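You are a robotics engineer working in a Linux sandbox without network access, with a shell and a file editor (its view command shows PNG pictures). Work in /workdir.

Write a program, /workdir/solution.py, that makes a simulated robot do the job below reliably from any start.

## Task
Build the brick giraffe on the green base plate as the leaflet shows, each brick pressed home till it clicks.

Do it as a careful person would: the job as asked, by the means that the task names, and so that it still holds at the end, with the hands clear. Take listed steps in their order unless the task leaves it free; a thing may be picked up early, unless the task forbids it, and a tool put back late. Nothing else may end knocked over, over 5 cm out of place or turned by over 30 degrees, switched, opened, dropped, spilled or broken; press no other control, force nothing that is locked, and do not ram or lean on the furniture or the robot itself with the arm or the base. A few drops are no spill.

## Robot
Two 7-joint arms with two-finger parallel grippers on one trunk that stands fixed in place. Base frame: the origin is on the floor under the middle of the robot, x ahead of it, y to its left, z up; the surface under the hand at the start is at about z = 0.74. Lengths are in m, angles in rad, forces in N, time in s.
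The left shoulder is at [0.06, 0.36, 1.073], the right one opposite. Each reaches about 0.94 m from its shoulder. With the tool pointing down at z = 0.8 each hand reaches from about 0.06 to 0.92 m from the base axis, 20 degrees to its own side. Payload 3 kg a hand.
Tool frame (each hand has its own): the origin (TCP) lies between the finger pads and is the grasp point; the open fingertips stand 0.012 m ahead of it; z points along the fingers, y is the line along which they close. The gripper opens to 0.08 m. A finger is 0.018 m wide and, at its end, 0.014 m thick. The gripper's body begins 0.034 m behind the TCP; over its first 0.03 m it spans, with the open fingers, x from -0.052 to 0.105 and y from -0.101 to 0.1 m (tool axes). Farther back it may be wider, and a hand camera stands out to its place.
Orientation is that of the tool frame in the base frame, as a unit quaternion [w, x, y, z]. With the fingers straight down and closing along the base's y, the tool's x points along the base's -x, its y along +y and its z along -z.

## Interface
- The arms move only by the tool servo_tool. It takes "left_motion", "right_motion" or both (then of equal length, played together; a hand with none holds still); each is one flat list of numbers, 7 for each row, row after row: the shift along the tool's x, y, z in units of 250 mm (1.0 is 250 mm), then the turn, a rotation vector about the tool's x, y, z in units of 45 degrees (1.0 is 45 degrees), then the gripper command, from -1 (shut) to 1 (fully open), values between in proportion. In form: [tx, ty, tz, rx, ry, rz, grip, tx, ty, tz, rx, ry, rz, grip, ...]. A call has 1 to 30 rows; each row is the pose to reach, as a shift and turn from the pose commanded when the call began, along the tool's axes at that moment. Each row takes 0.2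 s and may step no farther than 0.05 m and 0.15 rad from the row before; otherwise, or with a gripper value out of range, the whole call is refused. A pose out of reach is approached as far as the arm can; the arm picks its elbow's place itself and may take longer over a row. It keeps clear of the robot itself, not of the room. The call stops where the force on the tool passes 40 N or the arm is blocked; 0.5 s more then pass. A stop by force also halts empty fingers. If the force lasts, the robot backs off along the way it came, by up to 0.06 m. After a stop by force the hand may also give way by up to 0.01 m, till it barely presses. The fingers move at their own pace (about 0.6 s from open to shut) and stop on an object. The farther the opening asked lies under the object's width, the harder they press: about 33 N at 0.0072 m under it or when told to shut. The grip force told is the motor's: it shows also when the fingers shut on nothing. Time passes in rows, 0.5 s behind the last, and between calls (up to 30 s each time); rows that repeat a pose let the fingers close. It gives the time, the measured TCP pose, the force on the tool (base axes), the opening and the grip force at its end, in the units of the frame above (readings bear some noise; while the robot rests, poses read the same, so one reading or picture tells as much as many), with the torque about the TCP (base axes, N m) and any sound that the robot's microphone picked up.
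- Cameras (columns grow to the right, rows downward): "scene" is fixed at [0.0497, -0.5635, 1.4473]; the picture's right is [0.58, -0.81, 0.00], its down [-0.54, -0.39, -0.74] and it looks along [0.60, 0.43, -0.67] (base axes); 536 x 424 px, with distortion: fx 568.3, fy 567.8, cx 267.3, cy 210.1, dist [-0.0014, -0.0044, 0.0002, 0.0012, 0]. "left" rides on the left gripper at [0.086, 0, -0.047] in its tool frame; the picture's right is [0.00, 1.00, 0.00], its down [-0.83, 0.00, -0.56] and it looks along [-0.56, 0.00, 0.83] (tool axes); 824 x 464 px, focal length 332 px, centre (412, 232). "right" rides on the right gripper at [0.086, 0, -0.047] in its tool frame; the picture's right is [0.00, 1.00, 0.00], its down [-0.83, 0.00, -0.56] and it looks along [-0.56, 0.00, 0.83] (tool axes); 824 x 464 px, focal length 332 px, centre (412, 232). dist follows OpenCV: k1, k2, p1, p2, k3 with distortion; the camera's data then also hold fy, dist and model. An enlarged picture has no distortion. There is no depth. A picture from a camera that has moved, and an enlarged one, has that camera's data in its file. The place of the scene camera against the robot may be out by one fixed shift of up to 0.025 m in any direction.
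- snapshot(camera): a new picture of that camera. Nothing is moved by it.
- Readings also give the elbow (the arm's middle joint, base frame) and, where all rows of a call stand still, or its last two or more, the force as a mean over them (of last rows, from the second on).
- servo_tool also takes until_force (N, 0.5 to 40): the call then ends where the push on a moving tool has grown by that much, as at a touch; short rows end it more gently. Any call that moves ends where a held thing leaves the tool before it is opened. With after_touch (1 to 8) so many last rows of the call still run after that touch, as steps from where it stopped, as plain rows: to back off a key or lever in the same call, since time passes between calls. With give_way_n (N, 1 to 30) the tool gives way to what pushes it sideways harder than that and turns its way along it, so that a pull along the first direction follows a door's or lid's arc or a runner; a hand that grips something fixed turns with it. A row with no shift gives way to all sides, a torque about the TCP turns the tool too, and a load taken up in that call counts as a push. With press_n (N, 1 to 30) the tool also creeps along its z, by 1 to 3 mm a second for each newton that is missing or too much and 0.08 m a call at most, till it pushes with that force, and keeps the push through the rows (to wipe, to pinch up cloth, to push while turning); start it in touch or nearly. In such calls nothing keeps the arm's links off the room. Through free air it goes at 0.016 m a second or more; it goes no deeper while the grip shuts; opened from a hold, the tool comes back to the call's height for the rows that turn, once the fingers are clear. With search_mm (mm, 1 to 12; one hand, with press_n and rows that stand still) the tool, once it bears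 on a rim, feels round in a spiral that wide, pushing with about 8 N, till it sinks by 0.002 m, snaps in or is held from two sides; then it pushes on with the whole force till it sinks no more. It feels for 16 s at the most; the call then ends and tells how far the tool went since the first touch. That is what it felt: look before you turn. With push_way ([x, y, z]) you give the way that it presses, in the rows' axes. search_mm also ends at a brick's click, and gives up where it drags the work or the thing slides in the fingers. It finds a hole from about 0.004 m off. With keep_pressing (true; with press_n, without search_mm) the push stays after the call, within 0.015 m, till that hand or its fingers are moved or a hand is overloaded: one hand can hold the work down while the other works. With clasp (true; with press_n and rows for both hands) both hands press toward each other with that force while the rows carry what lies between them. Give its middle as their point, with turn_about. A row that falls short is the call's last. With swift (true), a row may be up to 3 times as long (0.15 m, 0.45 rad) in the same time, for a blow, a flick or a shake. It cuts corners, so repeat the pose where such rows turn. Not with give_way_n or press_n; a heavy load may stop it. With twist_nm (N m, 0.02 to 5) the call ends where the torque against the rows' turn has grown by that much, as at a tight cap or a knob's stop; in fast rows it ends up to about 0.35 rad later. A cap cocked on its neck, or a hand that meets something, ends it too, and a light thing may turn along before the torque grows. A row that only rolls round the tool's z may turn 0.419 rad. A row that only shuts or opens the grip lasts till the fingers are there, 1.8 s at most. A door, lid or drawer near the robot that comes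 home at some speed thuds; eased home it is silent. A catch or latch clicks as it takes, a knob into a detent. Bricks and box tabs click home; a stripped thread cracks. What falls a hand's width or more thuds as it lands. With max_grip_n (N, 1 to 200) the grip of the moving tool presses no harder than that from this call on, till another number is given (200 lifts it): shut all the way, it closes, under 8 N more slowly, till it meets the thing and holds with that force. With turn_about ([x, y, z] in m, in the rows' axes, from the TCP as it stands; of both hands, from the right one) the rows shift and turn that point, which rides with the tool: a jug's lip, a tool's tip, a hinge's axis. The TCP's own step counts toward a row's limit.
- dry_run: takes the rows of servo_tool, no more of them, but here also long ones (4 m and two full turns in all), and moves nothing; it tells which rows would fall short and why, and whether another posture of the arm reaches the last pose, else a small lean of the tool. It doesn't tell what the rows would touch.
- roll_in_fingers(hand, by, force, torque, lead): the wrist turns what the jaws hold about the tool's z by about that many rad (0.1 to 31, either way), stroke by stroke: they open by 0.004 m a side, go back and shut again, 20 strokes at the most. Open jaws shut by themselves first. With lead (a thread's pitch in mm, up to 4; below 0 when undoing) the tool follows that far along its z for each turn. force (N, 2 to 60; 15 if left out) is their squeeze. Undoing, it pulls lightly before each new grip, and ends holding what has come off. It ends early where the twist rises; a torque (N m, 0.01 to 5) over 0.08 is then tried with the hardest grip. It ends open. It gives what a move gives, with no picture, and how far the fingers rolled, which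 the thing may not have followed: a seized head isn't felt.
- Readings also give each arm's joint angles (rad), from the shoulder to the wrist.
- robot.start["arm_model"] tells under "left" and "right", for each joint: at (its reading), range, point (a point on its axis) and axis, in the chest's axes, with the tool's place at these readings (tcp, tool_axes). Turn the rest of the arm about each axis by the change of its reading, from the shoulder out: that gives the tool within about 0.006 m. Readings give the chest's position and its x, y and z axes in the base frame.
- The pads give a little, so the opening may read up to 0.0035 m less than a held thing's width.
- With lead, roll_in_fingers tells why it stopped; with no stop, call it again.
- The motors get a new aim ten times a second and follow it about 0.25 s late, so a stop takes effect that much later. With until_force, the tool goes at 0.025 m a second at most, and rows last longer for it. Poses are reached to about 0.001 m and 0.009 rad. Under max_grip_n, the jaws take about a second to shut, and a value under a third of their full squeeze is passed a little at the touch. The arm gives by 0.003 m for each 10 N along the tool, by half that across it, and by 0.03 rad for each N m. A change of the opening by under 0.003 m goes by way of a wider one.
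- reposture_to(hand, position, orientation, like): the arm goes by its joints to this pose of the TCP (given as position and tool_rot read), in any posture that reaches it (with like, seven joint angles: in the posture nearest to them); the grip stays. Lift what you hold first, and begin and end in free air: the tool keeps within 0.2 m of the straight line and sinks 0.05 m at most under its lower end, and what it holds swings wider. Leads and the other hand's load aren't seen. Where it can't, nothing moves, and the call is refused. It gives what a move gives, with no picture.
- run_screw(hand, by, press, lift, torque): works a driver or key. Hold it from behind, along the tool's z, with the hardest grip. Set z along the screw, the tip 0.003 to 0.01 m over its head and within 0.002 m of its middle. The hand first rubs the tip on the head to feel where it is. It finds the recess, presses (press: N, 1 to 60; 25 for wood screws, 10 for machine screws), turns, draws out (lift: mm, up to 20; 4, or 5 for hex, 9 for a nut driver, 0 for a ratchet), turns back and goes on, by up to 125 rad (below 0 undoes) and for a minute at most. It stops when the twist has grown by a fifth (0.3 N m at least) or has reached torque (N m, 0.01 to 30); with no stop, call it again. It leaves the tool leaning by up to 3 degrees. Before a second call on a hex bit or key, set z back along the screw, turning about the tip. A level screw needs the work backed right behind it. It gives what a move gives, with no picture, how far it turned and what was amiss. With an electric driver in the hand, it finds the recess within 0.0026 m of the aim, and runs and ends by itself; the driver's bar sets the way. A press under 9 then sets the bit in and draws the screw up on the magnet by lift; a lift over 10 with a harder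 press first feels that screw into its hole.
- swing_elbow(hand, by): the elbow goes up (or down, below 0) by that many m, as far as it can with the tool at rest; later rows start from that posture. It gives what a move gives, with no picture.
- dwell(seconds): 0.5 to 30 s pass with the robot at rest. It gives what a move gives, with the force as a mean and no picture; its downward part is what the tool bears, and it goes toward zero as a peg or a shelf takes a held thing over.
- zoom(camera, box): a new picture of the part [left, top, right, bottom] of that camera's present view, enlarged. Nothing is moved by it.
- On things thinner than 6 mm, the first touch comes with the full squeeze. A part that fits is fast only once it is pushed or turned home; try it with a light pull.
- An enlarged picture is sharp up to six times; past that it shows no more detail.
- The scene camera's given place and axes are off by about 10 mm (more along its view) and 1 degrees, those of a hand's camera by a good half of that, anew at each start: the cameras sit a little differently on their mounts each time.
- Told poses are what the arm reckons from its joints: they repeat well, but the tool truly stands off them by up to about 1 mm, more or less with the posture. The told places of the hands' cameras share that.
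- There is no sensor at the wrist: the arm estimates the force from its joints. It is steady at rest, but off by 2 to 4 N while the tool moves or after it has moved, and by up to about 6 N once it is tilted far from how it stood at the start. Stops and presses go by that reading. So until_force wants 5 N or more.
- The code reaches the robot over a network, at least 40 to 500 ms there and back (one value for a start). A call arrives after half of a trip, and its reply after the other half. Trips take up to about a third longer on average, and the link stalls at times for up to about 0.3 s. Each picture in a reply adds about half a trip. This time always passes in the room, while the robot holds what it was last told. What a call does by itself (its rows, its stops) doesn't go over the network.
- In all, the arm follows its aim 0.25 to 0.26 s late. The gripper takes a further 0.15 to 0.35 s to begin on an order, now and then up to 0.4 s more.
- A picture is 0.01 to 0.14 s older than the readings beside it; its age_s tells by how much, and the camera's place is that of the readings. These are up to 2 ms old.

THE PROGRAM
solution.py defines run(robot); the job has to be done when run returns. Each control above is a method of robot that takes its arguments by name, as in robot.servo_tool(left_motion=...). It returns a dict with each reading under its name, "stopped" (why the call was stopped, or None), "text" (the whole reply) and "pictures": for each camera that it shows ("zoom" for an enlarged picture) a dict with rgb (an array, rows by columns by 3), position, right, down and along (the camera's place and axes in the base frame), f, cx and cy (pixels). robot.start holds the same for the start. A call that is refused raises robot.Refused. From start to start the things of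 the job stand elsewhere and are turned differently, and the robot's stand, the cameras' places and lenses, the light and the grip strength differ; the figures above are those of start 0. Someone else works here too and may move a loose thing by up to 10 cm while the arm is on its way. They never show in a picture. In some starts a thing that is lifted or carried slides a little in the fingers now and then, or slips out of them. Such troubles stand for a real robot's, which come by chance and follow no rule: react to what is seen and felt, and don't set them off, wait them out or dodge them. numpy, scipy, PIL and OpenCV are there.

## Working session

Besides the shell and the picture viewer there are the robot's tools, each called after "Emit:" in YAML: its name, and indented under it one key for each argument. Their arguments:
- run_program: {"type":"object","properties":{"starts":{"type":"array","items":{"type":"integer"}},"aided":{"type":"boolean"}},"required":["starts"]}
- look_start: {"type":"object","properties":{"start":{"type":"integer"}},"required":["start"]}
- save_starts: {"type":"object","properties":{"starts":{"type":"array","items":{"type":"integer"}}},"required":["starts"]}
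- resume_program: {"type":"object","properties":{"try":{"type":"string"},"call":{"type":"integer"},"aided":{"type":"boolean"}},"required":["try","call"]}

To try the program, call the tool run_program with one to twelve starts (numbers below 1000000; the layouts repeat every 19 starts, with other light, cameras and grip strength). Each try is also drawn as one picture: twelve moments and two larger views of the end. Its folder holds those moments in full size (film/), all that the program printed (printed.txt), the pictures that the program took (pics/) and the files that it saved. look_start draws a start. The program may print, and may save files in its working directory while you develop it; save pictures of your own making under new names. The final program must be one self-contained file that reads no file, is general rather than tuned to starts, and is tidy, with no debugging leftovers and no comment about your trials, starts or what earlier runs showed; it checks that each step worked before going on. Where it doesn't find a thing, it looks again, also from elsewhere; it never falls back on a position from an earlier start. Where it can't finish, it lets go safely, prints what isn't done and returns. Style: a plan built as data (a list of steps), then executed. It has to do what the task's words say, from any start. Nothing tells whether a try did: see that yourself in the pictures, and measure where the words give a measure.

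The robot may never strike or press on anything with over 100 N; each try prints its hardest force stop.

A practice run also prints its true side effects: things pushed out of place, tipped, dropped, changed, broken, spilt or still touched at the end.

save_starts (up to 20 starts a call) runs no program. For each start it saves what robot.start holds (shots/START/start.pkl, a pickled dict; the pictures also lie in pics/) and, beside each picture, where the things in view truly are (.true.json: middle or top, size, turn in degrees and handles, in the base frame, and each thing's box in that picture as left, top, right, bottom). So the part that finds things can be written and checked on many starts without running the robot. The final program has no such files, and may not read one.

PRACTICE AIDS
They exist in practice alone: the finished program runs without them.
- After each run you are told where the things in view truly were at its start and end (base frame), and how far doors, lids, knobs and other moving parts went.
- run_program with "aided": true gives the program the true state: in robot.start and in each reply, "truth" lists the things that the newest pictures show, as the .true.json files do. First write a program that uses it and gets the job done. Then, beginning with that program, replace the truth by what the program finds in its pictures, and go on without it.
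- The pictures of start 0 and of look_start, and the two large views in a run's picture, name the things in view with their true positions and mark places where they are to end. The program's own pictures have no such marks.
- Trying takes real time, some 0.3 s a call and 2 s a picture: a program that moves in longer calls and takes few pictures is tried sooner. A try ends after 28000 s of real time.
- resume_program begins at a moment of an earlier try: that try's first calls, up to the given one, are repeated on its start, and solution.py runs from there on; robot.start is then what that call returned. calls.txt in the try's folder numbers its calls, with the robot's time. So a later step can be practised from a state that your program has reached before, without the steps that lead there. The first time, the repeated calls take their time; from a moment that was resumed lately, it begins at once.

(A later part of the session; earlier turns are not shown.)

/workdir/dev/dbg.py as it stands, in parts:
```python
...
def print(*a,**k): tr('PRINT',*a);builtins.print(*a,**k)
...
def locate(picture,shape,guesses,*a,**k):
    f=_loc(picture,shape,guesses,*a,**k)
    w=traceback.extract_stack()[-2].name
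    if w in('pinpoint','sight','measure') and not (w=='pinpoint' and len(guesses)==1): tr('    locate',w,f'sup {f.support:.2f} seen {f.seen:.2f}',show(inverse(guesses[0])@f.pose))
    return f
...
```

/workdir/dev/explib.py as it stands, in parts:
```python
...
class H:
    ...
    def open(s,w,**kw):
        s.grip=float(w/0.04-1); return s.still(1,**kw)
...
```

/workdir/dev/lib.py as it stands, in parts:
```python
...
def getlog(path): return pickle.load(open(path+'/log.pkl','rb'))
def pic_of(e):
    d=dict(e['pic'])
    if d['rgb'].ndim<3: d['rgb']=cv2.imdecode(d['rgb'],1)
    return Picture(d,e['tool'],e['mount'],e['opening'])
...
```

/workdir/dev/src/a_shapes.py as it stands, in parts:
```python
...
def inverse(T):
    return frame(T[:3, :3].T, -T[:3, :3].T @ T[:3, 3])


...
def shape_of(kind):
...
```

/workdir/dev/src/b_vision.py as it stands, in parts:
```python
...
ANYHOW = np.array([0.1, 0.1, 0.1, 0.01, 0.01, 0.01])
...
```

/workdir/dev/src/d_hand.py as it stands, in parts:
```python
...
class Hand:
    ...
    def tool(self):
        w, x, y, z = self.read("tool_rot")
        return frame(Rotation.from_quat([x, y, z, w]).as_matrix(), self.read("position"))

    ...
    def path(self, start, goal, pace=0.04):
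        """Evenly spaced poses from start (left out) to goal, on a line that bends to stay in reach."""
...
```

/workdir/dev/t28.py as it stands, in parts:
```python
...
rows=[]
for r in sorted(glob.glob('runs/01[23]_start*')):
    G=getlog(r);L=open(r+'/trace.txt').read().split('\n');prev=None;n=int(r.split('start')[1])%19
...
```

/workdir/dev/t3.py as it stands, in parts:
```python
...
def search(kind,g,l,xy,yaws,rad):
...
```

View /workdir/dev/m1.png

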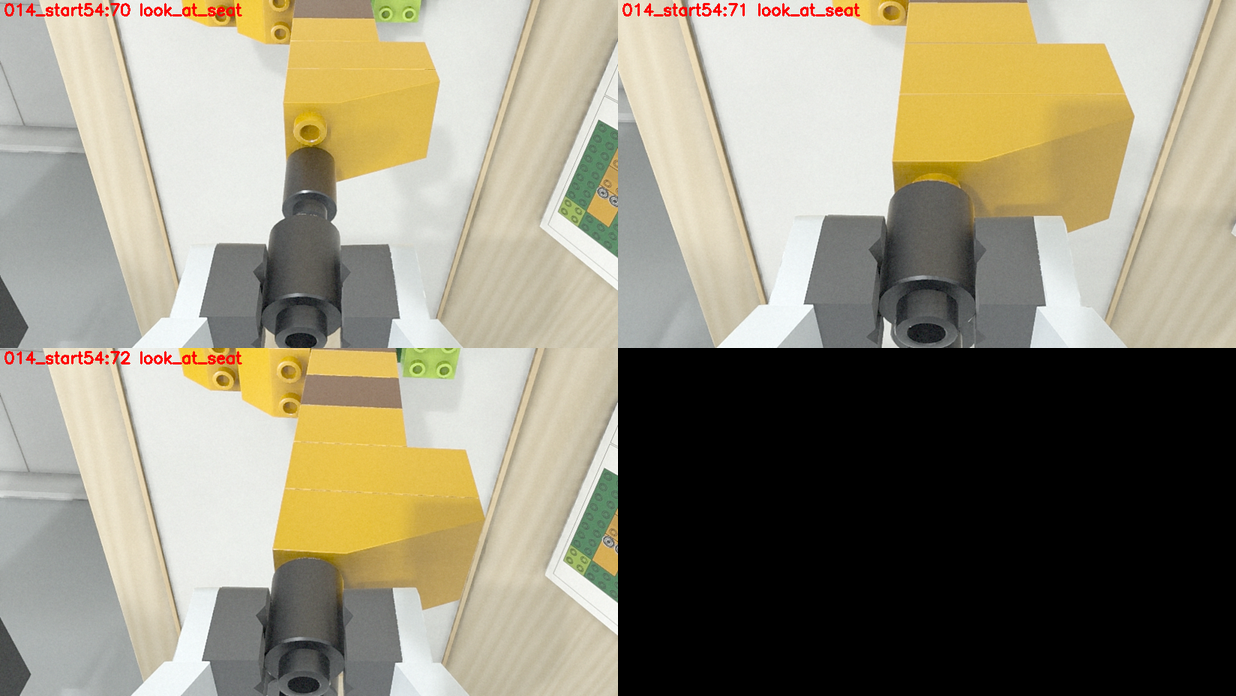

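```bash
cd /workdir && grep -n -B3 -A6 "passed its limit" runs/014_start{29,20,23}/trace.txt | sed 's/  */ /g; s/runs.014_//; s/.trace.txt//' | cut -c1-210; sed -i "s#runs/01\[23\]_start#runs/014_start#" dev/t28.py; python3 dev/t28.py; grep -c "set_on False" runs/014_*/trace.txt; grep -H -e pop -e PRINT runs/014_*/trace.txt | grep -v start54 | sed 's/  */ /g' | cut -c1-200
```

```text
start29-138- 184.2 play r 4 {'until_force': 9} [ 363.2 -145.6 781.7] h68.5 tilt0.3 err [-0.3 -0.6 -0.2] F [ 0.6 -0.8 0.1] op 0.0308 g 40.9 
start29-139- 185.9 play r 7 {'until_force': 6} [ 364.1 -145.7 775.9] h67.6 tilt0.5 err [ 0.6 -0.7 4.5] F [ 0.1 -0.3 1.1] op 0.0308 g 40.6 STOP stopped in row 6 (right hand): the force on the tool changed by as 
start29-140- 185.9 -> lower rel [0.4 0.7 3. ] r[-0.3 -0.1 -0.4]
start29:141: 187.1 play r 8 {'press_n': 20} [ 364.2 -145.5 773.2] h67.7 tilt0.3 err [ 0.1 0.2 -2.7] F [ 1.9 -0.5 1.3] op 0.0308 g 41.2 STOP stopped in row 3 (right hand): the force on the tool passed its limit 
start29-142- 187.1 -> set_on True rel [0.2 0.8 0.3] r[-0.2 -0.1 -0.2]
start29-143- 187.1 press_home 
start29-144- 188.8 play r 4 [ 363.6 -146. 817.6] h67.7 tilt0.5 err [-0.6 -0.5 -0.6] F [-0.3 0. -0.2] op 0.0437 g 0.1 
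start29-145- 188.8 -> press_home loose 0
start29-146- 188.8 carry_out ======== 3 yellow 2x2
start29-147- 188.8 pick left brown 2x2 [478. 25. 748.5] h19.4 tilt0.0 up 1.00 grip [ 0. 0. 18.5] h-0.0 tilt0.0 open 0.045 cost 0.00
--
start20-132- 191.8 play r 4 {'until_force': 9} [ 442.3 -111.6 782.1] h85.2 tilt0.2 err [ 0.3 -0.3 0.1] F [-0.4 0.2 0.1] op 0.0309 g 41.2 
start20-133- 193.9 play r 7 {'until_force': 6} [ 442.3 -111.3 776.3] h85.2 tilt0.1 err [ 0.3 -0. 4.8] F [ 0.1 -0.1 -0.1] op 0.0309 g 40.8 STOP stopped in row 6 (right hand): the force on the tool changed by as 
start20-134- 193.9 -> lower rel [-0.3 0. 3.3] r[ 0.1 -0. -0. ]
start20:135: 195.3 play r 8 {'press_n': 20} [ 442.2 -111. 773.2] h85.2 tilt0.2 err [-0.1 0.3 -3.1] F [-0.1 -0.9 1.6] op 0.0309 g 40.7 STOP stopped in row 3 (right hand): the force on the tool passed its limit H
start20-136- 195.3 -> set_on True rel [-0.2 -0.3 0.2] r[-0. -0.1 -0. ]
start20-137- 195.3 press_home 
start20-138- 197.3 play r 4 [ 442. -111.5 817.3] h85.1 tilt0.2 err [-0.2 -0.5 -0.9] F [-0.6 1.5 -0.4] op 0.0439 g 0.0 
start20-139- 197.3 -> press_home loose 0
start20-140- 197.3 carry_out ======== 3 yellow 2x2
start20-141- 197.3 pick right yellow 2x2 [551.1 -51.9 748.4] h36.2 tilt0.0 up 1.00 grip [ 0. 0. 18.5] h-90.0 tilt0.0 open 0.046 cost 0.16
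--
start23-255- 298.4 play l 1 [352.4 86.7 759.2] h3.6 tilt0.4 err [0. 0. 0.1] F [0.4 0.7 0.2] op 0.0146 g 44.0 
start23-256- 298.4 lay_down [429.5 326.7 748.9] h-65.3 tilt0.0
start23-257- 303.3 play l 15 [429.7 326.2 788.2] h-65.2 tilt0.5 err [-0.1 0.1 0. ] F [2.1 1.3 0.5] op 0.0145 g 43.8 
start23:258: 305.6 play l 9 {'until_force': 6} [429.2 326. 767.9] h-65.3 tilt0.5 err [-0.6 -0.1 2.7] F [ 1. 1.5 -0.3] op 0.0145 g 43.9 STOP stopped in row 9 (left hand): the force on the tool passed its limit a
start23-259- 307.3 play l 4 [429. 326. 813.2] h-65.3 tilt0.5 err [-0.2 0. 0.3] F [ 1.7 1.6 -0.6] op 0.0275 g 0.1 
start23-260- 307.3 pick left brown 2x2 [549.2 169.3 748.9] h54.2 tilt0.0 up 1.00 grip [ 0. 0. 18.5] h-0.0 tilt0.0 open 0.045 cost 0.49
start23-261- 310.1 play l 9 [549.3 168.3 797.4] h-126.1 tilt0.2 err [ 0.1 -1. -0. ] F [0.9 0.2 0.8] op 0.0455 g 0.1 
start23-262- 310.1 look 33 left f=568
start23-263- 310.1 locate pinpoint sup 0.76 seen 0.40 [-0.2 -0.2 0.1] r[-0. 0. -0.1]
start23-264- 312.6 play l 5 {'until_force': 9} [548.9 169.4 766.9] h-126.0 tilt0.2 err [-0.3 0.4 -0.5] F [0.2 1.9 0.3] op 0.0455 g 0.0 
211
(0, 2) (0.3, 0.5) 5 F/Fz [-0.11  0.05] [0.07 0.13] drift/20N [0.18 0.02] [0.25 0.17] elbow 0.047
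(0, 2) (0.5, 0.6) 15 F/Fz [-0.17  0.01] [0.07 0.07] drift/20N [0.01 0.05] [0.18 0.09] elbow 0.03
(0, 2) (0.6, 0.8) 14 F/Fz [-0.12  0.04] [0.06 0.05] drift/20N [ 0.06 -0.04] [0.15 0.2 ] elbow 0.014
(3, 7) (0.3, 0.5) 5 F/Fz [-0.16 -0.01] [0.04 0.04] drift/20N [ 0.03 -0.06] [0.1  0.13] elbow 0.002
(3, 7) (0.5, 0.6) 23 F/Fz [-0.13  0.03] [0.08 0.07] drift/20N [0.02 0.06] [0.3  0.17] elbow 0.023
(3, 7) (0.6, 0.8) 28 F/Fz [-0.14  0.02] [0.07 0.06] drift/20N [ 0.02 -0.07] [0.21 0.22] elbow 0.046
(8, 12) (0.3, 0.5) 5 F/Fz [-0.23  0.07] [0.05 0.03] drift/20N [0.14 0.08] [0.3 0.1] elbow -0.031
(8, 12) (0.5, 0.6) 19 F/Fz [-0.1   0.02] [0.09 0.05] drift/20N [ 0.02 -0.05] [0.13 0.21] elbow 0.021
(8, 12) (0.6, 0.8) 39 F/Fz [-0.08  0.02] [0.08 0.06] drift/20N [0.02 0.01] [0.18 0.15] elbow 0.017
(13, 17) (0.3, 0.5) 6 F/Fz [-0.12 -0.04] [0.03 0.04] drift/20N [-0.06  0.11] [0.18 0.11] elbow -0.034
(13, 17) (0.5, 0.6) 18 F/Fz [-0.02 -0.01] [0.09 0.07] drift/20N [-0.11 -0.12] [0.3  0.25] elbow 0.012
(13, 17) (0.6, 0.8) 34 F/Fz [-0.01  0.01] [0.09 0.04] drift/20N [-0.17 -0.  ] [0.33 0.19] elbow 0.012
runs/014_start19/trace.txt:5
runs/014_start20/trace.txt:3
runs/014_start22/trace.txt:5
runs/014_start23/trace.txt:3
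runs/014_start25/trace.txt:4
runs/014_start29/trace.txt:6
runs/014_start32/trace.txt:5
runs/014_start40/trace.txt:3
runs/014_start54/trace.txt:4
runs/014_start56/trace.txt:2
runs/014_start19/trace.txt: 689.8 PRINT 20 of 20 bricks are built in
runs/014_start20/trace.txt: 665.2 PRINT 20 of 20 bricks are built in
runs/014_start22/trace.txt: 713.4 PRINT 20 of 20 bricks are built in
runs/014_start23/trace.txt: 583.1 PRINT 20 of 20 bricks are built in
runs/014_start25/trace.txt: 588.7 play l 8 {'press_n': 10} [ 491.6 -101.4 985.5] h-85.1 tilt0.8 err [ 0.6 0.8 -4.1] F [-1. 3.2 11.5] op 0.015 g 22.9 HEARD pop, pop
runs/014_start25/trace.txt: 620.4 PRINT 20 of 20 bricks are built in
runs/014_start29/trace.txt: 675.9 PRINT 20 of 20 bricks are built in
runs/014_start32/trace.txt: 707.4 PRINT 20 of 20 bricks are built in
runs/014_start40/trace.txt: 611.6 PRINT 20 of 20 bricks are built in
runs/014_start56/trace.txt: 765.9 PRINT 20 of 20 bricks are built in
```

```bash
cd /workdir && cat dev/src/b_vision.py
```

```text
# ------------------------------------------------------------------------------------ pictures

Outline = namedtuple("Outline", "points pixels normals lengths")
Fit = namedtuple("Fit", "pose support seen")


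class Picture:
    """A hand camera's picture with the camera's pose and what of the hand stands in its way."""

    def __init__(self, data, tool, mount, opening):
        self.rgb = np.asarray(data["rgb"], np.float32)
        self.focal, self.centre = data["f"], np.array([data["cx"], data["cy"]])
        self.size = np.array(self.rgb.shape[1::-1])
        self.tool, self.camera = tool, tool @ mount
        self.fingers = [apply(tool, c) for c in finger_corners(opening)]
        self.blockers = np.array([solid(c) for c in self.fingers])
        self.smooth = cv2.GaussianBlur(self.rgb, (0, 0), 0.7)
        self.directions, self.heeded = {}, np.ones(self.rgb.shape[:2], np.float32)

    @property
    def eye(self):
        return self.camera[:3, 3]

    def project(self, points):
        local = apply(inverse(self.camera), points)
        return local[..., :2] / np.maximum(local[..., 2:], 0.005) * self.focal + self.centre

    def on_level(self, pixels, z):
        """Where the pixels' rays meet the level z."""
        flat = (np.asarray(pixels, float) - self.centre) / self.focal
        rays = np.concatenate([flat, np.ones_like(flat[..., :1])], -1) @ self.camera[:3, :3].T
        return self.eye + rays * (z - self.eye[2]) / np.minimum(rays[..., 2:], -0.05)

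    def scale(self, point):
        """Pixels to the metre at the point."""
        return self.focal / max((point - self.eye) @ self.camera[:3, 2], 0.02)

    def holds(self, pixels, margin=3):
        return ((pixels >= margin) & (pixels < self.size - margin)).all(-1)

    def silhouette(self, corners):
        mask = np.zeros(self.size[::-1], np.uint8)
        hull = cv2.convexHull(np.round(self.project(corners) * 8).astype(np.int32))
        return cv2.fillConvexPoly(mask, hull, 1, shift=3) > 0

    def free(self):
        """The pixels that the fingers leave free."""
        return ~grown(np.any([self.silhouette(c) for c in self.fingers], 0), round(self.focal / 40))

    def agreement(self, mask, shape, T):
        """How well the shape at pose T and the mask cover each other, in and just round the shape."""
        around = grown(self.silhouette(apply(T, shape.corners)), round(0.005 * self.scale(T[:3, 3]))) & self.free
        v, u = 2 * np.array(np.nonzero(around[::2, ::2]))
        beyond = self.on_level(np.column_stack([u, v]), T[2, 3] - 0.1)
        covered = ~unblocked(apply(inverse(T), beyond), apply(inverse(T), self.eye), shape.solids)
        return (covered & mask[v, u]).sum() / max((covered | mask[v, u]).sum(), 1)

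    def only(self, mask):
        """The picture as if it showed no edges outside the mask."""
        other = copy.copy(self)
        other.directions, other.heeded = {}, mask.astype(np.float32)
        return other

    def edge_directions(self, shrink):
        """For each pixel the doubled angle of its edge, as a vector no longer than 1."""
        if shrink not in self.directions:
            image = cv2.resize(self.smooth, None, fx=1 / shrink, fy=1 / shrink, interpolation=cv2.INTER_AREA)
            gx, gy = (cv2.Sobel(image, -1, dx, 1 - dx) / 8 for dx in (1, 0))
            xx, yy, xy = (gx * gx).sum(2), (gy * gy).sum(2), (gx * gy).sum(2)
            floor = 4 * np.percentile(xx + yy, 40) + 4
            heeded = cv2.resize(self.heeded, xx.shape[::-1], interpolation=cv2.INTER_AREA)
            self.directions[shrink] = np.dstack([xx - yy, 2 * xy]) * (heeded / (xx + yy + floor))[..., None]
        return self.directions[shrink]

    def outline(self, shape, T, blockers=()):
        """The edges of the shape at pose T that this picture should show."""
        eye = apply(inverse(T), self.eye)
        axes, radii, spans = shape.rounds[:, :3], shape.rounds[:, 3:4], shape.rounds[:, 4]
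        across = np.cross(eye - axes, [0, 0, 1])
        across *= radii / (np.linalg.norm(across, axis=1, keepdims=True) + 1e-9)
        flanks = [(axes + side * across, np.tile([0, 0, 1], (len(axes), 1)), spans) for side in (-1, 1)]
        points, tangents, lengths = (np.concatenate(part) for part in zip(shape[:3], *flanks))
        keep = self.holds(self.project(apply(T, points)))
        solids = np.concatenate([shape.solids] + [b @ T for b in (self.blockers, *blockers)])
        keep[keep] = unblocked(points[keep], eye, solids)
        world = apply(T, points[keep])
        pixels = self.project(world)
        along = self.project(world + 1e-4 * tangents[keep] @ T[:3, :3].T) - pixels
        span = np.linalg.norm(along, axis=1) + 1e-9
        seen = lengths[keep] * np.minimum(span / 1e-4 / self.scale(T[:3, 3] + shape.points.mean(0) @ T[:3, :3].T), 1)
        return Outline(world, pixels, along[:, ::-1] * [1, -1] / span[:, None], seen)

    def nearest_edges(self, outline, reach):
        """How far along its normal each sample finds an edge, in pixels, and that edge's contrast."""
        steps = np.arange(-np.ceil(reach) - 1, np.ceil(reach) + 1.25, 0.5)
        profile = 0
        for aside in (-1.2, 0, 1.2):
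            start = outline.pixels + aside * outline.normals[:, ::-1] * [1, -1]
            grid = (start[:, None] + steps[:, None] * outline.normals[:, None]).astype(np.float32)
            profile = profile + cv2.remap(self.smooth, grid, None, cv2.INTER_CUBIC, None, cv2.BORDER_REPLICATE) / 3
        slope, steps = np.linalg.norm(profile[:, 2:] - profile[:, :-2], axis=2), steps[2:-2]
        before, here, after = slope[:, :-2], slope[:, 1:-1], slope[:, 2:]
        merit = np.where((here > before) & (here >= after), here * np.exp(-1.4 * (steps / reach) ** 2), 0)
        best = np.arange(len(merit)), merit.argmax(1)
        bend = np.minimum(before[best] - 2 * here[best] + after[best], -1e-6)
        offset = steps[best[1]] + np.clip(0.25 * (before[best] - after[best]) / bend, -0.25, 0.25)
        return offset, np.where(merit[best] > 0, here[best], 0)

    def support(self, outline):
        """How well the picture bears the outline out: about 0 by chance, toward 1 at best."""
        if len(outline.pixels) < 10:
            return 0.0
        shrink = self.shrink_for(outline.points.mean(0), 4000)
        grid = ((outline.pixels[:, None] + 0.5) / shrink - 0.5).astype(np.float32)
        found = cv2.remap(self.edge_directions(shrink), grid, None, cv2.INTER_LINEAR)[:, 0]
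        return float(np.average((found * doubled(outline.normals)).sum(1), weights=outline.lengths + 1e-9))

    def shrink_for(self, point, scale):
        return max(1, round(self.scale(point) / scale))


def grown(mask, radius):
    disc = cv2.getStructuringElement(cv2.MORPH_ELLIPSE, (2 * radius + 1, 2 * radius + 1))
    return cv2.dilate(mask.astype(np.uint8), disc) > 0


def doubled(normals):
    return np.column_stack([normals[:, 0] ** 2 - normals[:, 1] ** 2, 2 * normals[:, 0] * normals[:, 1]])


# ---------------------------------------------------------------- fitting shapes to pictures

# How far a fit may plausibly stray from its first guess: turns about x, y, z, shifts along them.
STANDING = np.array([1e-5, 1e-5, 0.2, 0.02, 0.02, 0.003])
LYING = np.array([0.005, 0.005, 0.2, 0.02, 0.02, 0.01])
ANYHOW = np.array([0.1, 0.1, 0.1, 0.01, 0.01, 0.01])
CONVINCING = 0.7


def match(picture, shape, T, radius, blockers=()):
    """Slides the outline over the picture; gives its best merit and the level shift that it takes."""
    outline = picture.outline(shape, T, blockers)
    if len(outline.pixels) < 10:
        return -np.inf, T
    middle = outline.points.mean(0)
    shrink = picture.shrink_for(middle, 1500)
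    reach = int(np.ceil(radius * picture.scale(middle) / shrink))
    key = shrink, reach
    if key not in picture.directions:
        soft = cv2.GaussianBlur(picture.edge_directions(shrink), (0, 0), 0.6)
        picture.directions[key] = np.pad(soft, ((reach, reach + 2), (reach, reach + 2), (0, 0)))
    side = 2 * reach + 1
    windows = np.lib.stride_tricks.sliding_window_view(picture.directions[key], (side, side), (0, 1))
    u, v = np.round((outline.pixels + 0.5) / shrink - 0.5).astype(int).T
    weights = (doubled(outline.normals) * outline.lengths[:, None]).astype(np.float32)
    merit = sum(np.tensordot(weights[k:k + 200], windows[v[k:k + 200], u[k:k + 200]], 2)
                for k in range(0, len(u), 200))
    row, column = np.unravel_index(merit.argmax(), merit.shape)
    pixel = picture.project(middle) + shrink * (np.array([column, row]) - reach)
    return merit.max() - 0.2 * outline.lengths.sum(), shift(*picture.on_level(pixel, middle[2]) - middle) @ T


def refine(picture, shape, start, freedom, blockers=(), reaches=(1.5, 1.2, 0.8, 0.5, 0.4, 0.4)):
    """Moves the shape till its edges lie on the picture's; reaches are in mm."""
    T, stiffness = start, np.diag(freedom ** -2.0)
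    if shape is shape_of("horn"):
        stiffness[:3, :3] += 1e8 * np.outer(T[:3, 2], T[:3, 2])
    for reach in reaches:
        outline = picture.outline(shape, T, blockers)
        if len(outline.pixels) < 10:
            return Fit(T, 0.0, 0.0)
        pixels = max(reach * 1e-3 * picture.scale(outline.points.mean(0)), 1.3)
        offset, contrast = picture.nearest_edges(outline, pixels)
        local = apply(inverse(picture.camera), outline.points)
        pull = np.column_stack([outline.normals, -(outline.normals * local[:, :2]).sum(1) / local[:, 2]])
        pull = pull * picture.focal / local[:, 2:] @ picture.camera[:3, :3].T
        jacobian = np.hstack([np.cross(outline.points - T[:3, 3], pull), pull])
        trust = contrast ** 2 / (contrast ** 2 + 8.0 ** 2) * np.minimum(outline.lengths / 0.0015, 1)
        strayed = np.concatenate([rotvec(T @ inverse(start)), T[:3, 3] - start[:3, 3]])
        change, spread = np.zeros(6), max(0.3 * pixels, 0.35)
        for _ in range(5):
            weights = trust / (spread ** 2 + (offset - jacobian @ change) ** 2)
            change = np.linalg.solve(jacobian.T * weights @ jacobian + stiffness,
                                     jacobian.T * weights @ offset - stiffness @ strayed)
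        T = frame((turn(*change[:3]) @ T)[:3, :3], T[:3, 3] + change[3:])
    outline = picture.outline(shape, T, blockers)
    return Fit(T, picture.support(outline), outline.lengths.sum())


def merit_of(fit):
    return (fit.support - 0.3) * fit.seen


def locate(picture, shape, guesses, radius, freedom=STANDING, blockers=(), tries=2):
    """The best fit of the shape within the radius round any of the guessed poses."""
    matches = sorted((match(picture, shape, T, radius, blockers) for T in guesses), key=lambda m: -m[0])
    fits = [refine(picture, shape, match(picture, shape, T, 0.003, blockers)[1], freedom, blockers)
            for _, T in matches[:tries]]
    return max(fits, key=merit_of)


def on_right_studs(picture, model, fit, freedom, blockers=()):
    """The fit, or one some studs aside if that does better: rows of studs all look alike."""
    for _ in range(4):
        poses = [fit.pose @ shift(x * PITCH, y * PITCH) for x, y in ((1, 0), (-1, 0), (0, 1), (0, -1))]
        pose = max(poses, key=lambda T: picture.support(picture.outline(model, T, blockers)))
        other = refine(picture, model, pose, freedom, blockers)
        if other.support <= fit.support:
            break
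        fit = other
    return fit


def with_lean(picture, kind, fit, blockers=()):
    """The fit of a brick, or a clearly better one in which it leans, as on an edge."""
    if fit.support > CONVINCING:
        return fit
    centre = shift(*apply(fit.pose, centre_of(kind)))
    guesses = [centre @ turn(lean * np.cos(a), lean * np.sin(a)) @ inverse(centre) @ fit.pose
               for lean, count in ((0, 1), (0.17, 6), (0.35, 12)) for a in np.arange(count) * 2 * np.pi / count]
    leaning = locate(picture, shape_of(kind), guesses, 0.008, ANYHOW, blockers, tries=4)
    return leaning if leaning.support > fit.support + 0.08 else fit


def turned(T, angles):
    return [frame((turn(z=a) @ T)[:3, :3], T[:3, 3]) for a in angles]


# ------------------------------------------------------------------------------------- colours

# The range of hue (degrees), saturation and brightness, with the tray's grey taken as white.
COLOURS = {
    "yellow": ((28, 52), (0.64, 1), (0.25, 9)),
    "light green": ((62, 100), (0.42, 1), (0.2, 9)),
    "green": ((115, 160), (0.3, 1), (0.08, 9)),
    "brown": ((5, 29), (0.26, 0.75), (0.08, 0.6)),
    "black": ((0, 360), (0, 0.25), (0, 0.34)),
    "grey": ((0, 360), (0, 0.14), (0.45, 9)),
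    "wood": ((25, 55), (0.2, 0.6), (0.35, 9)),
}


def grey_of(picture):
    """The colour of the bright, least coloured part of the picture."""
    pixels = picture.smooth[picture.free][::7]
    pixels = pixels[pixels.max(1) > np.median(pixels.max(1))]
    saturation = 1 - pixels.min(1) / pixels.max(1)
    return np.median(pixels[saturation <= np.percentile(saturation, 20)], 0)


def colour_masks(picture, tint):
    balanced = picture.smooth / np.float32(tint)
    hsv = cv2.cvtColor(balanced / np.percentile(balanced[picture.free][::7].max(1), 70), cv2.COLOR_RGB2HSV)
    return {name: (cv2.inRange(hsv, *np.transpose(np.float32(ranges))) > 0) & picture.free
            for name, ranges in COLOURS.items()}


def blobs(mask):
    """The pixels of each patch of the mask, largest first."""
    count, labels, stats, _ = cv2.connectedComponentsWithStats(mask.astype(np.uint8))
    return [np.argwhere(labels == k)[:, ::-1] for k in 1 + np.argsort(-stats[1:, 4]) if stats[k, 4] > 30]


def tidy(mask):
    mask = cv2.morphologyEx(mask.astype(np.uint8), cv2.MORPH_OPEN, np.ones((3, 3)))
    return cv2.morphologyEx(mask, cv2.MORPH_CLOSE, np.ones((5, 5))) > 0
```

```bash
cd /workdir && awk '$1>=545' runs/014_start25/trace.txt | grep -v -e "locate measure" -e "sight $" -e "lower $" -e "set_on $" | sed 's/  */ /g' | cut -c1-190
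```

```text
 546.1 play l 4 [ 491.9 -117.5 1013.8] h-85.8 tilt0.7 err [-0.5 0.7 -5.4] F [0.2 1. 0.2] op 0.015 g 23.3 
 547.0 play l 2 [ 492.1 -117.9 1024.5] h-85.2 tilt0.4 err [ 0. -0.3 0.1] F [-0.2 1.5 0.8] op 0.015 g 23.0 
 547.0 look 60 left f=524
 547.0 locate sight sup 0.71 seen 0.45 [-0.1 0.2 -0.1] r[-0. -0. 0.2]
 547.0 -> sight plate [ 483.5 -108.6 748.7] h4.5 tilt0.0 grip [-0.2 -1.4 17.7] h-90.0 tilt0.2
 549.6 play l 4 {'until_force': 9} [ 493.3 -117.5 993.2] h-85.8 tilt0.4 err [ 0.6 -0.2 -0.1] F [-1.6 1. 3.4] op 0.015 g 23.1 
 552.0 play l 7 {'until_force': 6} [ 492.6 -117.1 984.9] h-85.5 tilt0.1 err [-0.1 0.2 2.1] F [0.7 0.9 2.6] op 0.015 g 23.4 STOP stopped in row 7 (left hand): the force on the tool changed by
 552.0 -> lower rel [0.6 0.2 0.6] r[-0.3 -0. -0. ]
 554.1 play l 8 {'press_n': 10} [ 492.3 -117.1 984.8] h-85.5 tilt0.3 err [-0.3 0. -0.1] F [ 0.2 1.9 11.9] op 0.015 g 22.5 
 554.1 -> set_on True rel [0.3 0.1 0.5] r[-0.5 -0.1 -0. ]
 554.1 press_home 
 556.3 play l 4 [ 491.2 -116.6 1024.2] h-85.4 tilt0.2 err [-1.1 0.5 -5.6] F [-1.3 1.1 -0.8] op 0.0279 g 0.1 
 556.3 -> press_home loose 0
 556.3 carry_out ======== 19 black horn
 556.3 pick left black horn [480.2 -5. 748.8] h-0.0 tilt0.0 up 1.00 grip [ 0. 0. 18.5] h-0.0 tilt11.5 open 0.030 cost 0.20
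 561.2 play l 11 [480.5 -5.6 796.5] h-90.0 tilt11.6 err [ 0.3 -0.6 -0.8] F [-2. 0. 1.9] op 0.0299 g 0.0 
 561.2 look 61 left f=935
 561.2 locate pinpoint sup 0.86 seen 0.14 [1.1 0.2 0.4] r[ 0. -0. -3.4]
 563.5 play l 5 {'until_force': 9} [480.9 -5.6 767.9] h-93.3 tilt11.7 err [-0.4 -0.1 0.6] F [-0.7 -0.4 2.2] op 0.0299 g 0.0 
 564.6 play l 1 [480.9 -5.6 767.9] h-93.3 tilt11.7 err [0. 0. 0.] F [-0.4 -0.5 2.2] op 0.015 g 22.9 
 564.6 lay_down [487.6 14.9 748.8] h-59.0 tilt0.0
 567.2 play l 10 [487.7 14.3 788. ] h-59.4 tilt11.6 err [ 0.3 -0.3 0.1] F [-1.8 0.7 1.2] op 0.015 g 23.0 
 569.5 play l 9 {'until_force': 6} [486.7 14.7 767.7] h-58.4 tilt11.7 err [-0.7 0.1 2.8] F [ 0. -0.4 1.8] op 0.015 g 23.4 STOP stopped in row 9 (left hand): the force on the tool changed by 
 571.3 play l 4 [486.7 14.9 813.1] h-58.4 tilt11.7 err [0. 0.2 0.4] F [ 0.1 0.3 -0.1] op 0.0279 g 0.1 
 571.3 pick left black horn [486.9 15. 748.8] h-59.0 tilt0.0 up 1.00 grip [ 0. 0. 18.5] h-90.0 tilt0.0 open 0.030 cost 0.14
 574.9 play l 15 [487.3 14.9 796.4] h-89.0 tilt0.2 err [ 0.4 -0.1 -0.9] F [-0.5 1.5 0.8] op 0.0299 g 0.0 
 574.9 look 62 left f=895
 574.9 locate pinpoint sup 0.82 seen 0.14 [-0.4 -0.2 0.4] r[ 0. 0. -3.4]
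 577.2 play l 5 {'until_force': 9} [486. 14.5 767.6] h-92.4 tilt0.1 err [-0.5 -0.4 0.3] F [-0.2 1.3 1.7] op 0.0299 g 0.1 
 578.4 play l 1 [486. 14.5 767.6] h-92.4 tilt0.3 err [0. 0. 0.] F [-0.2 1.1 2. ] op 0.015 g 23.3 
 581.4 play l 12 [ 491.4 -100.3 1025.3] h-85.5 tilt0.2 err [ 1. 0.2 -0.1] F [-0.3 0.4 0.6] op 0.015 g 23.1 
 581.4 look 63 left f=535
 581.4 locate sight sup 0.69 seen 0.65 [ 0.6 -0.8 -0.2] r[-0. -0. 0.4]
 581.4 -> sight plate [ 484.1 -109.4 748.6] h4.9 tilt0.0 grip [-0.2 -1.3 17.7] h-90.0 tilt0.1
 584.6 play l 8 {'until_force': 9} [ 491.7 -101.5 993.7] h-85.1 tilt0.2 err [0.4 0.6 0.6] F [-2.1 1.2 2.3] op 0.015 g 23.2 
 586.3 play l 7 {'until_force': 6} [ 491. -102.2 989.6] h-85.1 tilt0.5 err [-0.3 -0.1 7. ] F [ 0.5 1.6 -1.3] op 0.015 g 22.8 STOP stopped in row 6 (left hand): the force on the tool changed 
 586.3 -> lower rel [-0.2 -0.1 5.5] r[-0.1 -0.4 0.1]
 586.3 look 64 left f=628
 588.7 play l 8 {'press_n': 10} [ 491.6 -101.4 985.5] h-85.1 tilt0.8 err [ 0.6 0.8 -4.1] F [-1. 3.2 11.5] op 0.015 g 22.9 HEARD pop, pop
 590.8 play l 8 {'press_n': 16} [ 491.4 -101.8 985.2] h-85.1 tilt0.9 err [-0.2 -0.4 -0.3] F [-1.4 3.3 16.8] op 0.015 g 23.4 HEARD click
 590.8 look 65 left f=652
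 590.8 -> set_on True rel [0.4 0.6 1.4] r[ 1. -0.8 0.1]
 590.8 press_home 
 593.2 play l 4 [ 490. -101.2 1020.6] h-85.1 tilt0.3 err [-1.4 0.6 -9.6] F [ 0.4 1.8 -0.5] op 0.0279 g 0.0 
 595.6 play l 6 {'until_force': 9} [ 491.8 -100.7 985.5] h-85.1 tilt0.3 err [0.4 0.1 0.6] F [-0.7 0. 2.7] op 0.0279 g 0.0 
 596.8 play l 1 [ 491.9 -100.6 985.6] h-85.1 tilt0.3 err [0.1 0.1 0.1] F [-0.4 -0.4 2.8] op 0.015 g 23.3 
 598.9 play l 8 {'press_n': 16} [ 491.4 -100.3 985.3] h-85.1 tilt0.9 err [-0.5 0.3 -0.3] F [-0.5 -1.3 14.5] op 0.015 g 23.2 
 601.1 play l 4 [ 490.4 -99.9 1021.8] h-85.1 tilt0.3 err [-1. 0.4 -8.5] F [-0.7 1.3 0.4] op 0.0279 g 0.1 
 603.6 play l 6 {'until_force': 9} [ 492. -100.4 984.9] h-85.1 tilt0.3 err [0.6 0.4 0. ] F [-0.9 0.5 0.8] op 0.0279 g 0.0 
 604.7 play l 1 [ 492. -100.5 984.9] h-85.1 tilt0.3 err [ 0. -0.1 0. ] F [-0.4 0.4 1.7] op 0.015 g 23.5 
 606.9 play l 8 {'press_n': 16} [491.7 -99.6 984.4] h-85.1 tilt0.4 err [-0.3 0.9 -0.5] F [ 0.8 -0.3 16.7] op 0.015 g 22.7 
 608.9 play l 4 [ 490.5 -98.3 1020.1] h-85.1 tilt0.4 err [-1.2 1.3 -9.3] F [-0.3 1.1 0.4] op 0.0279 g 0.1 
 611.3 play l 6 {'until_force': 9} [ 491.5 -101.3 984.5] h-85.1 tilt0.1 err [ 0.1 -0.5 -0.4] F [ 1. -0.5 2.6] op 0.0279 g 0.1 
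 612.4 play l 1 [ 491.6 -101.3 984.7] h-85.1 tilt0.2 err [0.1 0. 0.2] F [ 0.6 -0.4 2.9] op 0.015 g 22.8 
 614.6 play l 8 {'press_n': 16} [ 491.5 -100.8 984.4] h-85.1 tilt0.6 err [-0.1 0.5 -0.3] F [ 0.2 -1.6 16. ] op 0.015 g 22.8 HEARD click, click
 616.9 play l 4 [ 489.9 -100. 1020.4] h-85.5 tilt0.3 err [-1.6 0.8 -9. ] F [-1.3 1.1 -0.5] op 0.0282 g 0.2 
 616.9 -> press_home loose 0
 620.4 play l 14 [ 458. 394.4 1099. ] h0.2 tilt0.3 err [-2. 0.3 -1. ] F [-0.8 0.4 -0.3] op 0.0282 g 0.0 
 620.4 PRINT 20 of 20 bricks are built in
```

View /workdir/runs/014_start25/film.png

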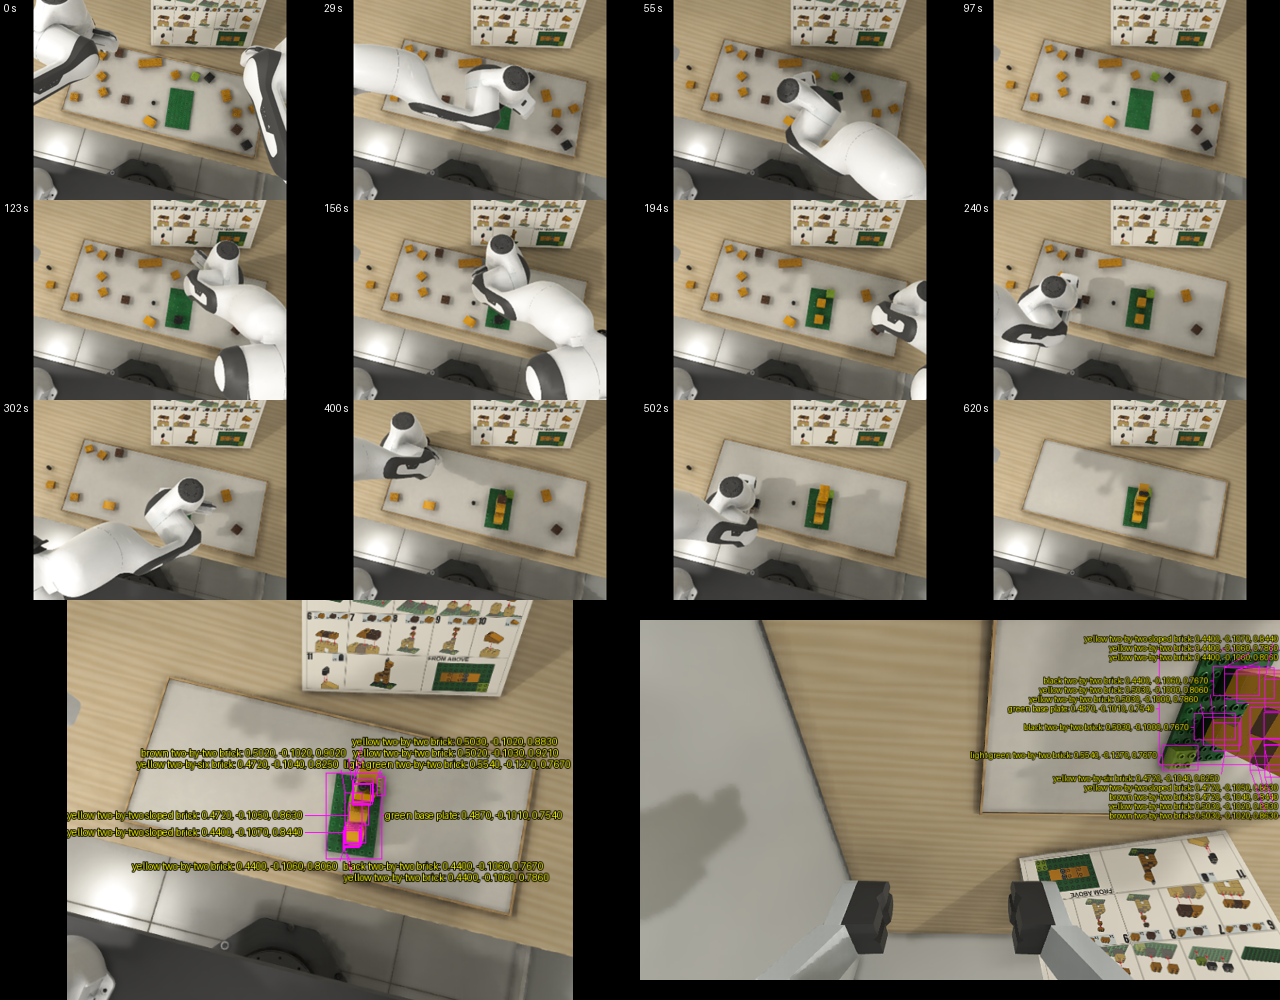

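```bash
cd /workdir && cat > dev/t29.py <<'E'
import re,sys,glob,numpy as np
np.set_printoptions(suppress=True,precision=1,linewidth=200)
def vec(s): return np.array(s.split(),float)
def R(a): a=np.radians(a);return np.array([[np.cos(a),-np.sin(a)],[np.sin(a),np.cos(a)]])
for r in sorted(glob.glob(sys.argv[1])):
    step=-1;out=[]
    for l in open(r+'/trace.txt'):
        m=re.search(r'======== (\d+)',l)
        if m: step=int(m.group(1));k=0
        if step<18: continue
        m=re.search(r'locate sight sup (\S+) seen (\S+) \[(.*?)\]',l)
        if m: sup=m.group(1);dm=vec(m.group(3))
        m=re.search(r'-> sight plate \[(.*?)\] h(\S+) .*grip \[(.*?)\] h(\S+)',l)
        if m: ph=float(m.group(2));g=vec(m.group(3));gh=float(m.group(4));g[:2]=g[:2]@R(gh)
        m=re.search(r"play (\w) \d+ (\{.*?\})? ?\[(.*?)\] h(\S+) tilt(\S+) err \[(.*?)\] F \[(.*?)\] op",l)
        if m: side=m.group(1);th=float(m.group(4));F=vec(m.group(7))
        if m and "'until_force': 9" in l: F0=F
        m=re.search(r'-> lower rel \[(.*?)\]',l)
        if m: low=vec(m.group(1));low[:2]=low[:2]@R(th-ph)
        m=re.search(r'-> set_on (\w+) rel \[(.*?)\]',l)
        if m:
            e=vec(m.group(2));e[:2]=e[:2]@R(th-ph);dm[:2]=dm[:2]@R(th-ph)
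            print(r[5:],step,side,k,f'h{(th-ph+180)%360-180:5.0f}',m.group(1)[0],'grip',g,'sup',sup,'dm',dm,'low',low,'end',e,'F',(F-F0)[:2]@R(th));k+=1
E
python3 dev/t29.py 'runs/014_*'
```

```text
014_start19 18 l 0 h -180 F grip [ 0.9 -0.2 17.1] sup 0.79 dm [-1.  -0.3 -0.1] low [1.2 0.2 4.9] end [1.3 0.6 4.8] F [-0.2 -0.1]
014_start19 18 l 1 h -180 T grip [ 1.  -0.2 17.1] sup 0.80 dm [-0.1  0.5  0.2] low [0.4 0.7 0.6] end [0.1 0.6 0.5] F [-0.8 -0.1]
014_start19 19 l 0 h  -90 F grip [ 1.7 -0.2 17.9] sup 0.80 dm [ 1.2 -0.8 -1. ] low [-0.3 -0.4  5.3] end [-0.2  0.   5.2] F [ 0.5 -0.6]
014_start19 19 l 1 h  -90 T grip [ 1.2 -0.2 18.3] sup 0.79 dm [0.5 0.6 0.3] low [-0.5  0.1  0.7] end [-0.7  0.3  0.6] F [ 1.4 -0.7]
014_start20 18 l 0 h   90 T grip [ 0.9 -0.4 17.3] sup 0.73 dm [ 1.9 -0.3  1.5] low [1.1 0.3 1.4] end [ 0.5  0.4 -0.3] F [ 0.  -0.5]
014_start20 19 l 0 h   90 T grip [ 0.9 -0.4 16.8] sup 0.74 dm [ 1.   0.3 -0.8] low [ 0.1 -0.1  0.7] end [-0.  -0.3  0.4] F [-1.9  1.4]
014_start22 18 r 0 h   -0 T grip [ 0.3  0.  17.8] sup 0.79 dm [ 0.1 -0.1  0.4] low [ 0.2 -0.2  0.4] end [-0.2 -0.1 -0.5] F [-0.3 -1. ]
014_start22 19 l 0 h  -90 T grip [ 0.7 -0.4 17.7] sup 0.67 dm [-0.2  1.2  0.3] low [0.7 0.3 1. ] end [ 0.3  0.2 -0. ] F [-0.2 -0.1]
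014_start23 18 l 0 h  -90 T grip [ 1.1 -0.5 17.6] sup 0.63 dm [ 0.3  1.6 -0.4] low [-0.2  0.2  1. ] end [0.  0.3 0.5] F [-0.4 -0.1]
014_start23 19 l 0 h  -90 F grip [ 0.6 -0.5 17.9] sup 0.77 dm [ 0.5 -0.4  0.5] low [ 0.3 -0.2  4.5] end [ 0.5 -0.2  4.1] F [ 0.9 -0. ]
014_start23 19 l 1 h  -90 T grip [ 0.7 -0.5 17.9] sup 0.74 dm [-0.3  0.2 -0.1] low [0.9 0.3 0.7] end [0.6 0.1 0.5] F [1.3 0.5]
014_start25 18 l 0 h  -90 F grip [ 1.1 -0.2 17.9] sup 0.65 dm [-0.2  0.2 -0.5] low [ 0.6 -0.2  4.7] end [ 0.5 -0.   4.7] F [-0.2  1.8]
014_start25 18 l 1 h  -90 F grip [ 1.4 -0.2 17.7] sup 0.69 dm [ 0.2  0.3 -0. ] low [0.9 0.5 5. ] end [0.5 0.4 4.9] F [ 1.2 -2.2]
014_start25 18 l 2 h  -90 T grip [ 1.4 -0.2 17.7] sup 0.71 dm [-0.2 -0.1 -0.1] low [-0.2  0.6  0.6] end [-0.1  0.3  0.5] F [-0.8  1.9]
014_start25 19 l 0 h  -90 T grip [ 1.3 -0.2 17.7] sup 0.69 dm [ 0.8  0.6 -0.2] low [ 0.1 -0.2  5.5] end [-0.6  0.4  1.4] F [-2.   0.9]
014_start29 18 l 0 h    0 T grip [ 1.4 -0.2 17.2] sup 0.63 dm [ 0.6 -0.2  0.4] low [-0.1  0.7  0.1] end [-0.3  0.1 -0.3] F [1.3 2.8]
014_start29 19 l 0 h  -90 T grip [ 2.4 -0.2 16.2] sup 0.64 dm [ 0.   0.  -0.4] low [-0.5 -0.3  0.6] end [-0.6 -0.3  0.6] F [0.2 0.3]
014_start32 18 l 0 h  -90 T grip [ 1.  -0.1 17.9] sup 0.71 dm [ 0.3  0.4 -0.8] low [-0.   0.2  5. ] end [-0.1 -0.2  1.1] F [0.5 1.2]
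014_start32 19 l 0 h  -90 T grip [ 1.6 -0.1 18.3] sup 0.79 dm [ 0.5 -0.2  0.6] low [0.2 0.2 0.8] end [-0.1  0.3  0.6] F [-0.9  0.2]
014_start40 18 l 0 h    0 T grip [ 0.3 -0.4 18.4] sup 0.70 dm [-0.3 -1.3 -0. ] low [0.1 0.9 1. ] end [-0.3  0.7  0. ] F [-0.5  0.2]
014_start40 19 l 0 h  -90 F grip [ 0.2 -0.5 18.7] sup 0.75 dm [-0.3  0.6  0.2] low [-0.6  0.3  4.1] end [-0.2  0.   3.6] F [0.1 0.8]
014_start40 19 l 1 h  -90 T grip [ 0.3 -0.5 18.5] sup 0.68 dm [-0.5 -0.6  0.4] low [-0.4  0.2  3.8] end [ 0.5 -0.2 -0.5] F [-0.3  1.3]
014_start54 18 l 0 h -180 T grip [ 0.3 -0.  17.6] sup 0.76 dm [-1.1  0.1 -0.5] low [-0.1  0.2  0.2] end [0.3 0.4 0. ] F [ 0.1 -1.3]
014_start54 19 l 0 h  -90 F grip [ 0.4 -0.  17.8] sup 0.71 dm [ 0.4 -0.2  0. ] low [0.2 0.2 4.2] end [0.4 0.3 3.7] F [-2.4 -1.3]
014_start56 18 r 0 h    1 T grip [ 0.8  0.1 17.7] sup 0.69 dm [-0.  -0.9 -0.6] low [0.6 0.1 0.7] end [0.6 0.3 0.6] F [-2.4 -1.8]
014_start56 19 r 0 h   90 T grip [ 1.5  0.  17.5] sup 0.69 dm [ 0.5 -0.7 -0.4] low [-0.4 -0.3  2.5] end [0.2 0.3 0.5] F [0.4 0.2]
```

```bash
cd /workdir && cat dev/lib.py dev/ed.py && cat > dev/t30.py <<'E'
import sys;sys.path.insert(0,'dev')
from lib import *
import lib
es=[]
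for r in sorted(glob.glob('runs/014_start*')):
    G=getlog(r);last=None
    for e in G['log']:
        if e['load'] and 'sight' in e['where'] and last and 'pinpoint' in last['where']: es.append(e)
        last=e
print(len(es))
for kind in ('2x2','horn'):
  pics=[(pic_of(e),e['load'][1]) for e in es if e['load'][0]==kind][:60]
  for rad in ((0.0078,) if kind!='horn' else (0.0078,0.0079,0.008)):
    g=shape_of.__wrapped__.__globals__;g['HORN_RADIUS']=rad;shape_of.cache_clear()
    out=[]
    for p,hold in pics:
        f=locate(p,shape_of(kind),[p.tool@hold],0.004,ANYHOW)
        h=inverse(p.tool)@f.pose
        out.append(np.r_[(h[:3,3]-hold[:3,3])*1e3,h[1,3]*1e3,f.support])
    out=np.array(out);print(kind,rad,len(out),np.median(out,0).round(2),(1.48*np.median(abs(out-np.median(out,0)),0)).round(2))
E
python3 dev/t30.py
```

```text
import glob,os
_d=os.path.dirname(os.path.abspath(__file__))
for _f in sorted(glob.glob(_d+'/src/*.py')): exec(compile(open(_f).read(),_f,'exec'))
np.set_printoptions(suppress=True,precision=2,linewidth=170)
def tool_of(st,h):
    q=st[h+'_tool_rot'];return frame(Rotation.from_quat([*q[1:],q[0]]).as_matrix(),st[h+'_position'])
def nominal():
    a=np.radians(34.3);return frame(np.array([[0,1,0],[-np.cos(a),0,-np.sin(a)],[-np.sin(a),0,np.cos(a)]]).T,[.086,0,-.0475])
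def overlay(pic,items,sc=2,gam=1.0):
    im=cv2.resize((255*(pic.rgb/255)**gam).astype('u1'),None,fx=sc,fy=sc,interpolation=cv2.INTER_CUBIC)
    for uv,label in items:
        for u in uv: cv2.circle(im,tuple(int(x) for x in np.round((u+.5)*sc-.5)),1,(255,0,255),-1)
        if label and len(uv): cv2.putText(im,label,tuple(int(x) for x in uv.min(0)*sc),0,.5,(255,0,0),1,cv2.LINE_AA)
    return im
import pickle
def getlog(path): return pickle.load(open(path+'/log.pkl','rb'))
def pic_of(e):
    d=dict(e['pic'])
    if d['rgb'].ndim<3: d['rgb']=cv2.imdecode(d['rgb'],1)
    return Picture(d,e['tool'],e['mount'],e['opening'])
def show(T): return f'{np.round(T[:3,3]*1e3,1)} r{np.round(np.degrees(rotvec(T)),1)}'
def sub(f,a,b):
    f={'A':'a_shapes','B':'b_vision','C':'c_find','D':'d_hand','S':'e_scene','P':'f_planner','G':'g_builder'}.get(f,f)
    f=f if '/' in f else f'/workdir/dev/src/{f}.py'
    s=open(f).read();assert s.count(a)==1,(f,a,s.count(a));open(f,'w').write(s.replace(a,b))
def between(f,a,b,new):
    f={'A':'a_shapes','B':'b_vision','C':'c_find','D':'d_hand','S':'e_scene','P':'f_planner','G':'g_builder'}[f];f=f'/workdir/dev/src/{f}.py'
    s=open(f).read();assert s.count(a)==1,(a,s.count(a));i=s.index(a);j=s.index(b,i+1);open(f,'w').write(s[:i]+new+s[j:])
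204
2x2 0.0078 60 [ 0.17  0.16 -0.54  0.13  0.82] [0.31 0.41 0.22 0.19 0.04]
horn 0.0078 24 [ 0.65  0.31 -0.92  0.22  0.7 ] [0.38 0.42 0.26 0.29 0.04]
horn 0.0079 24 [ 0.21  0.34 -0.59  0.25  0.69] [0.36 0.41 0.25 0.29 0.04]
horn 0.008 24 [-0.17  0.36 -0.27  0.23  0.7 ] [0.49 0.44 0.24 0.3  0.04]
```

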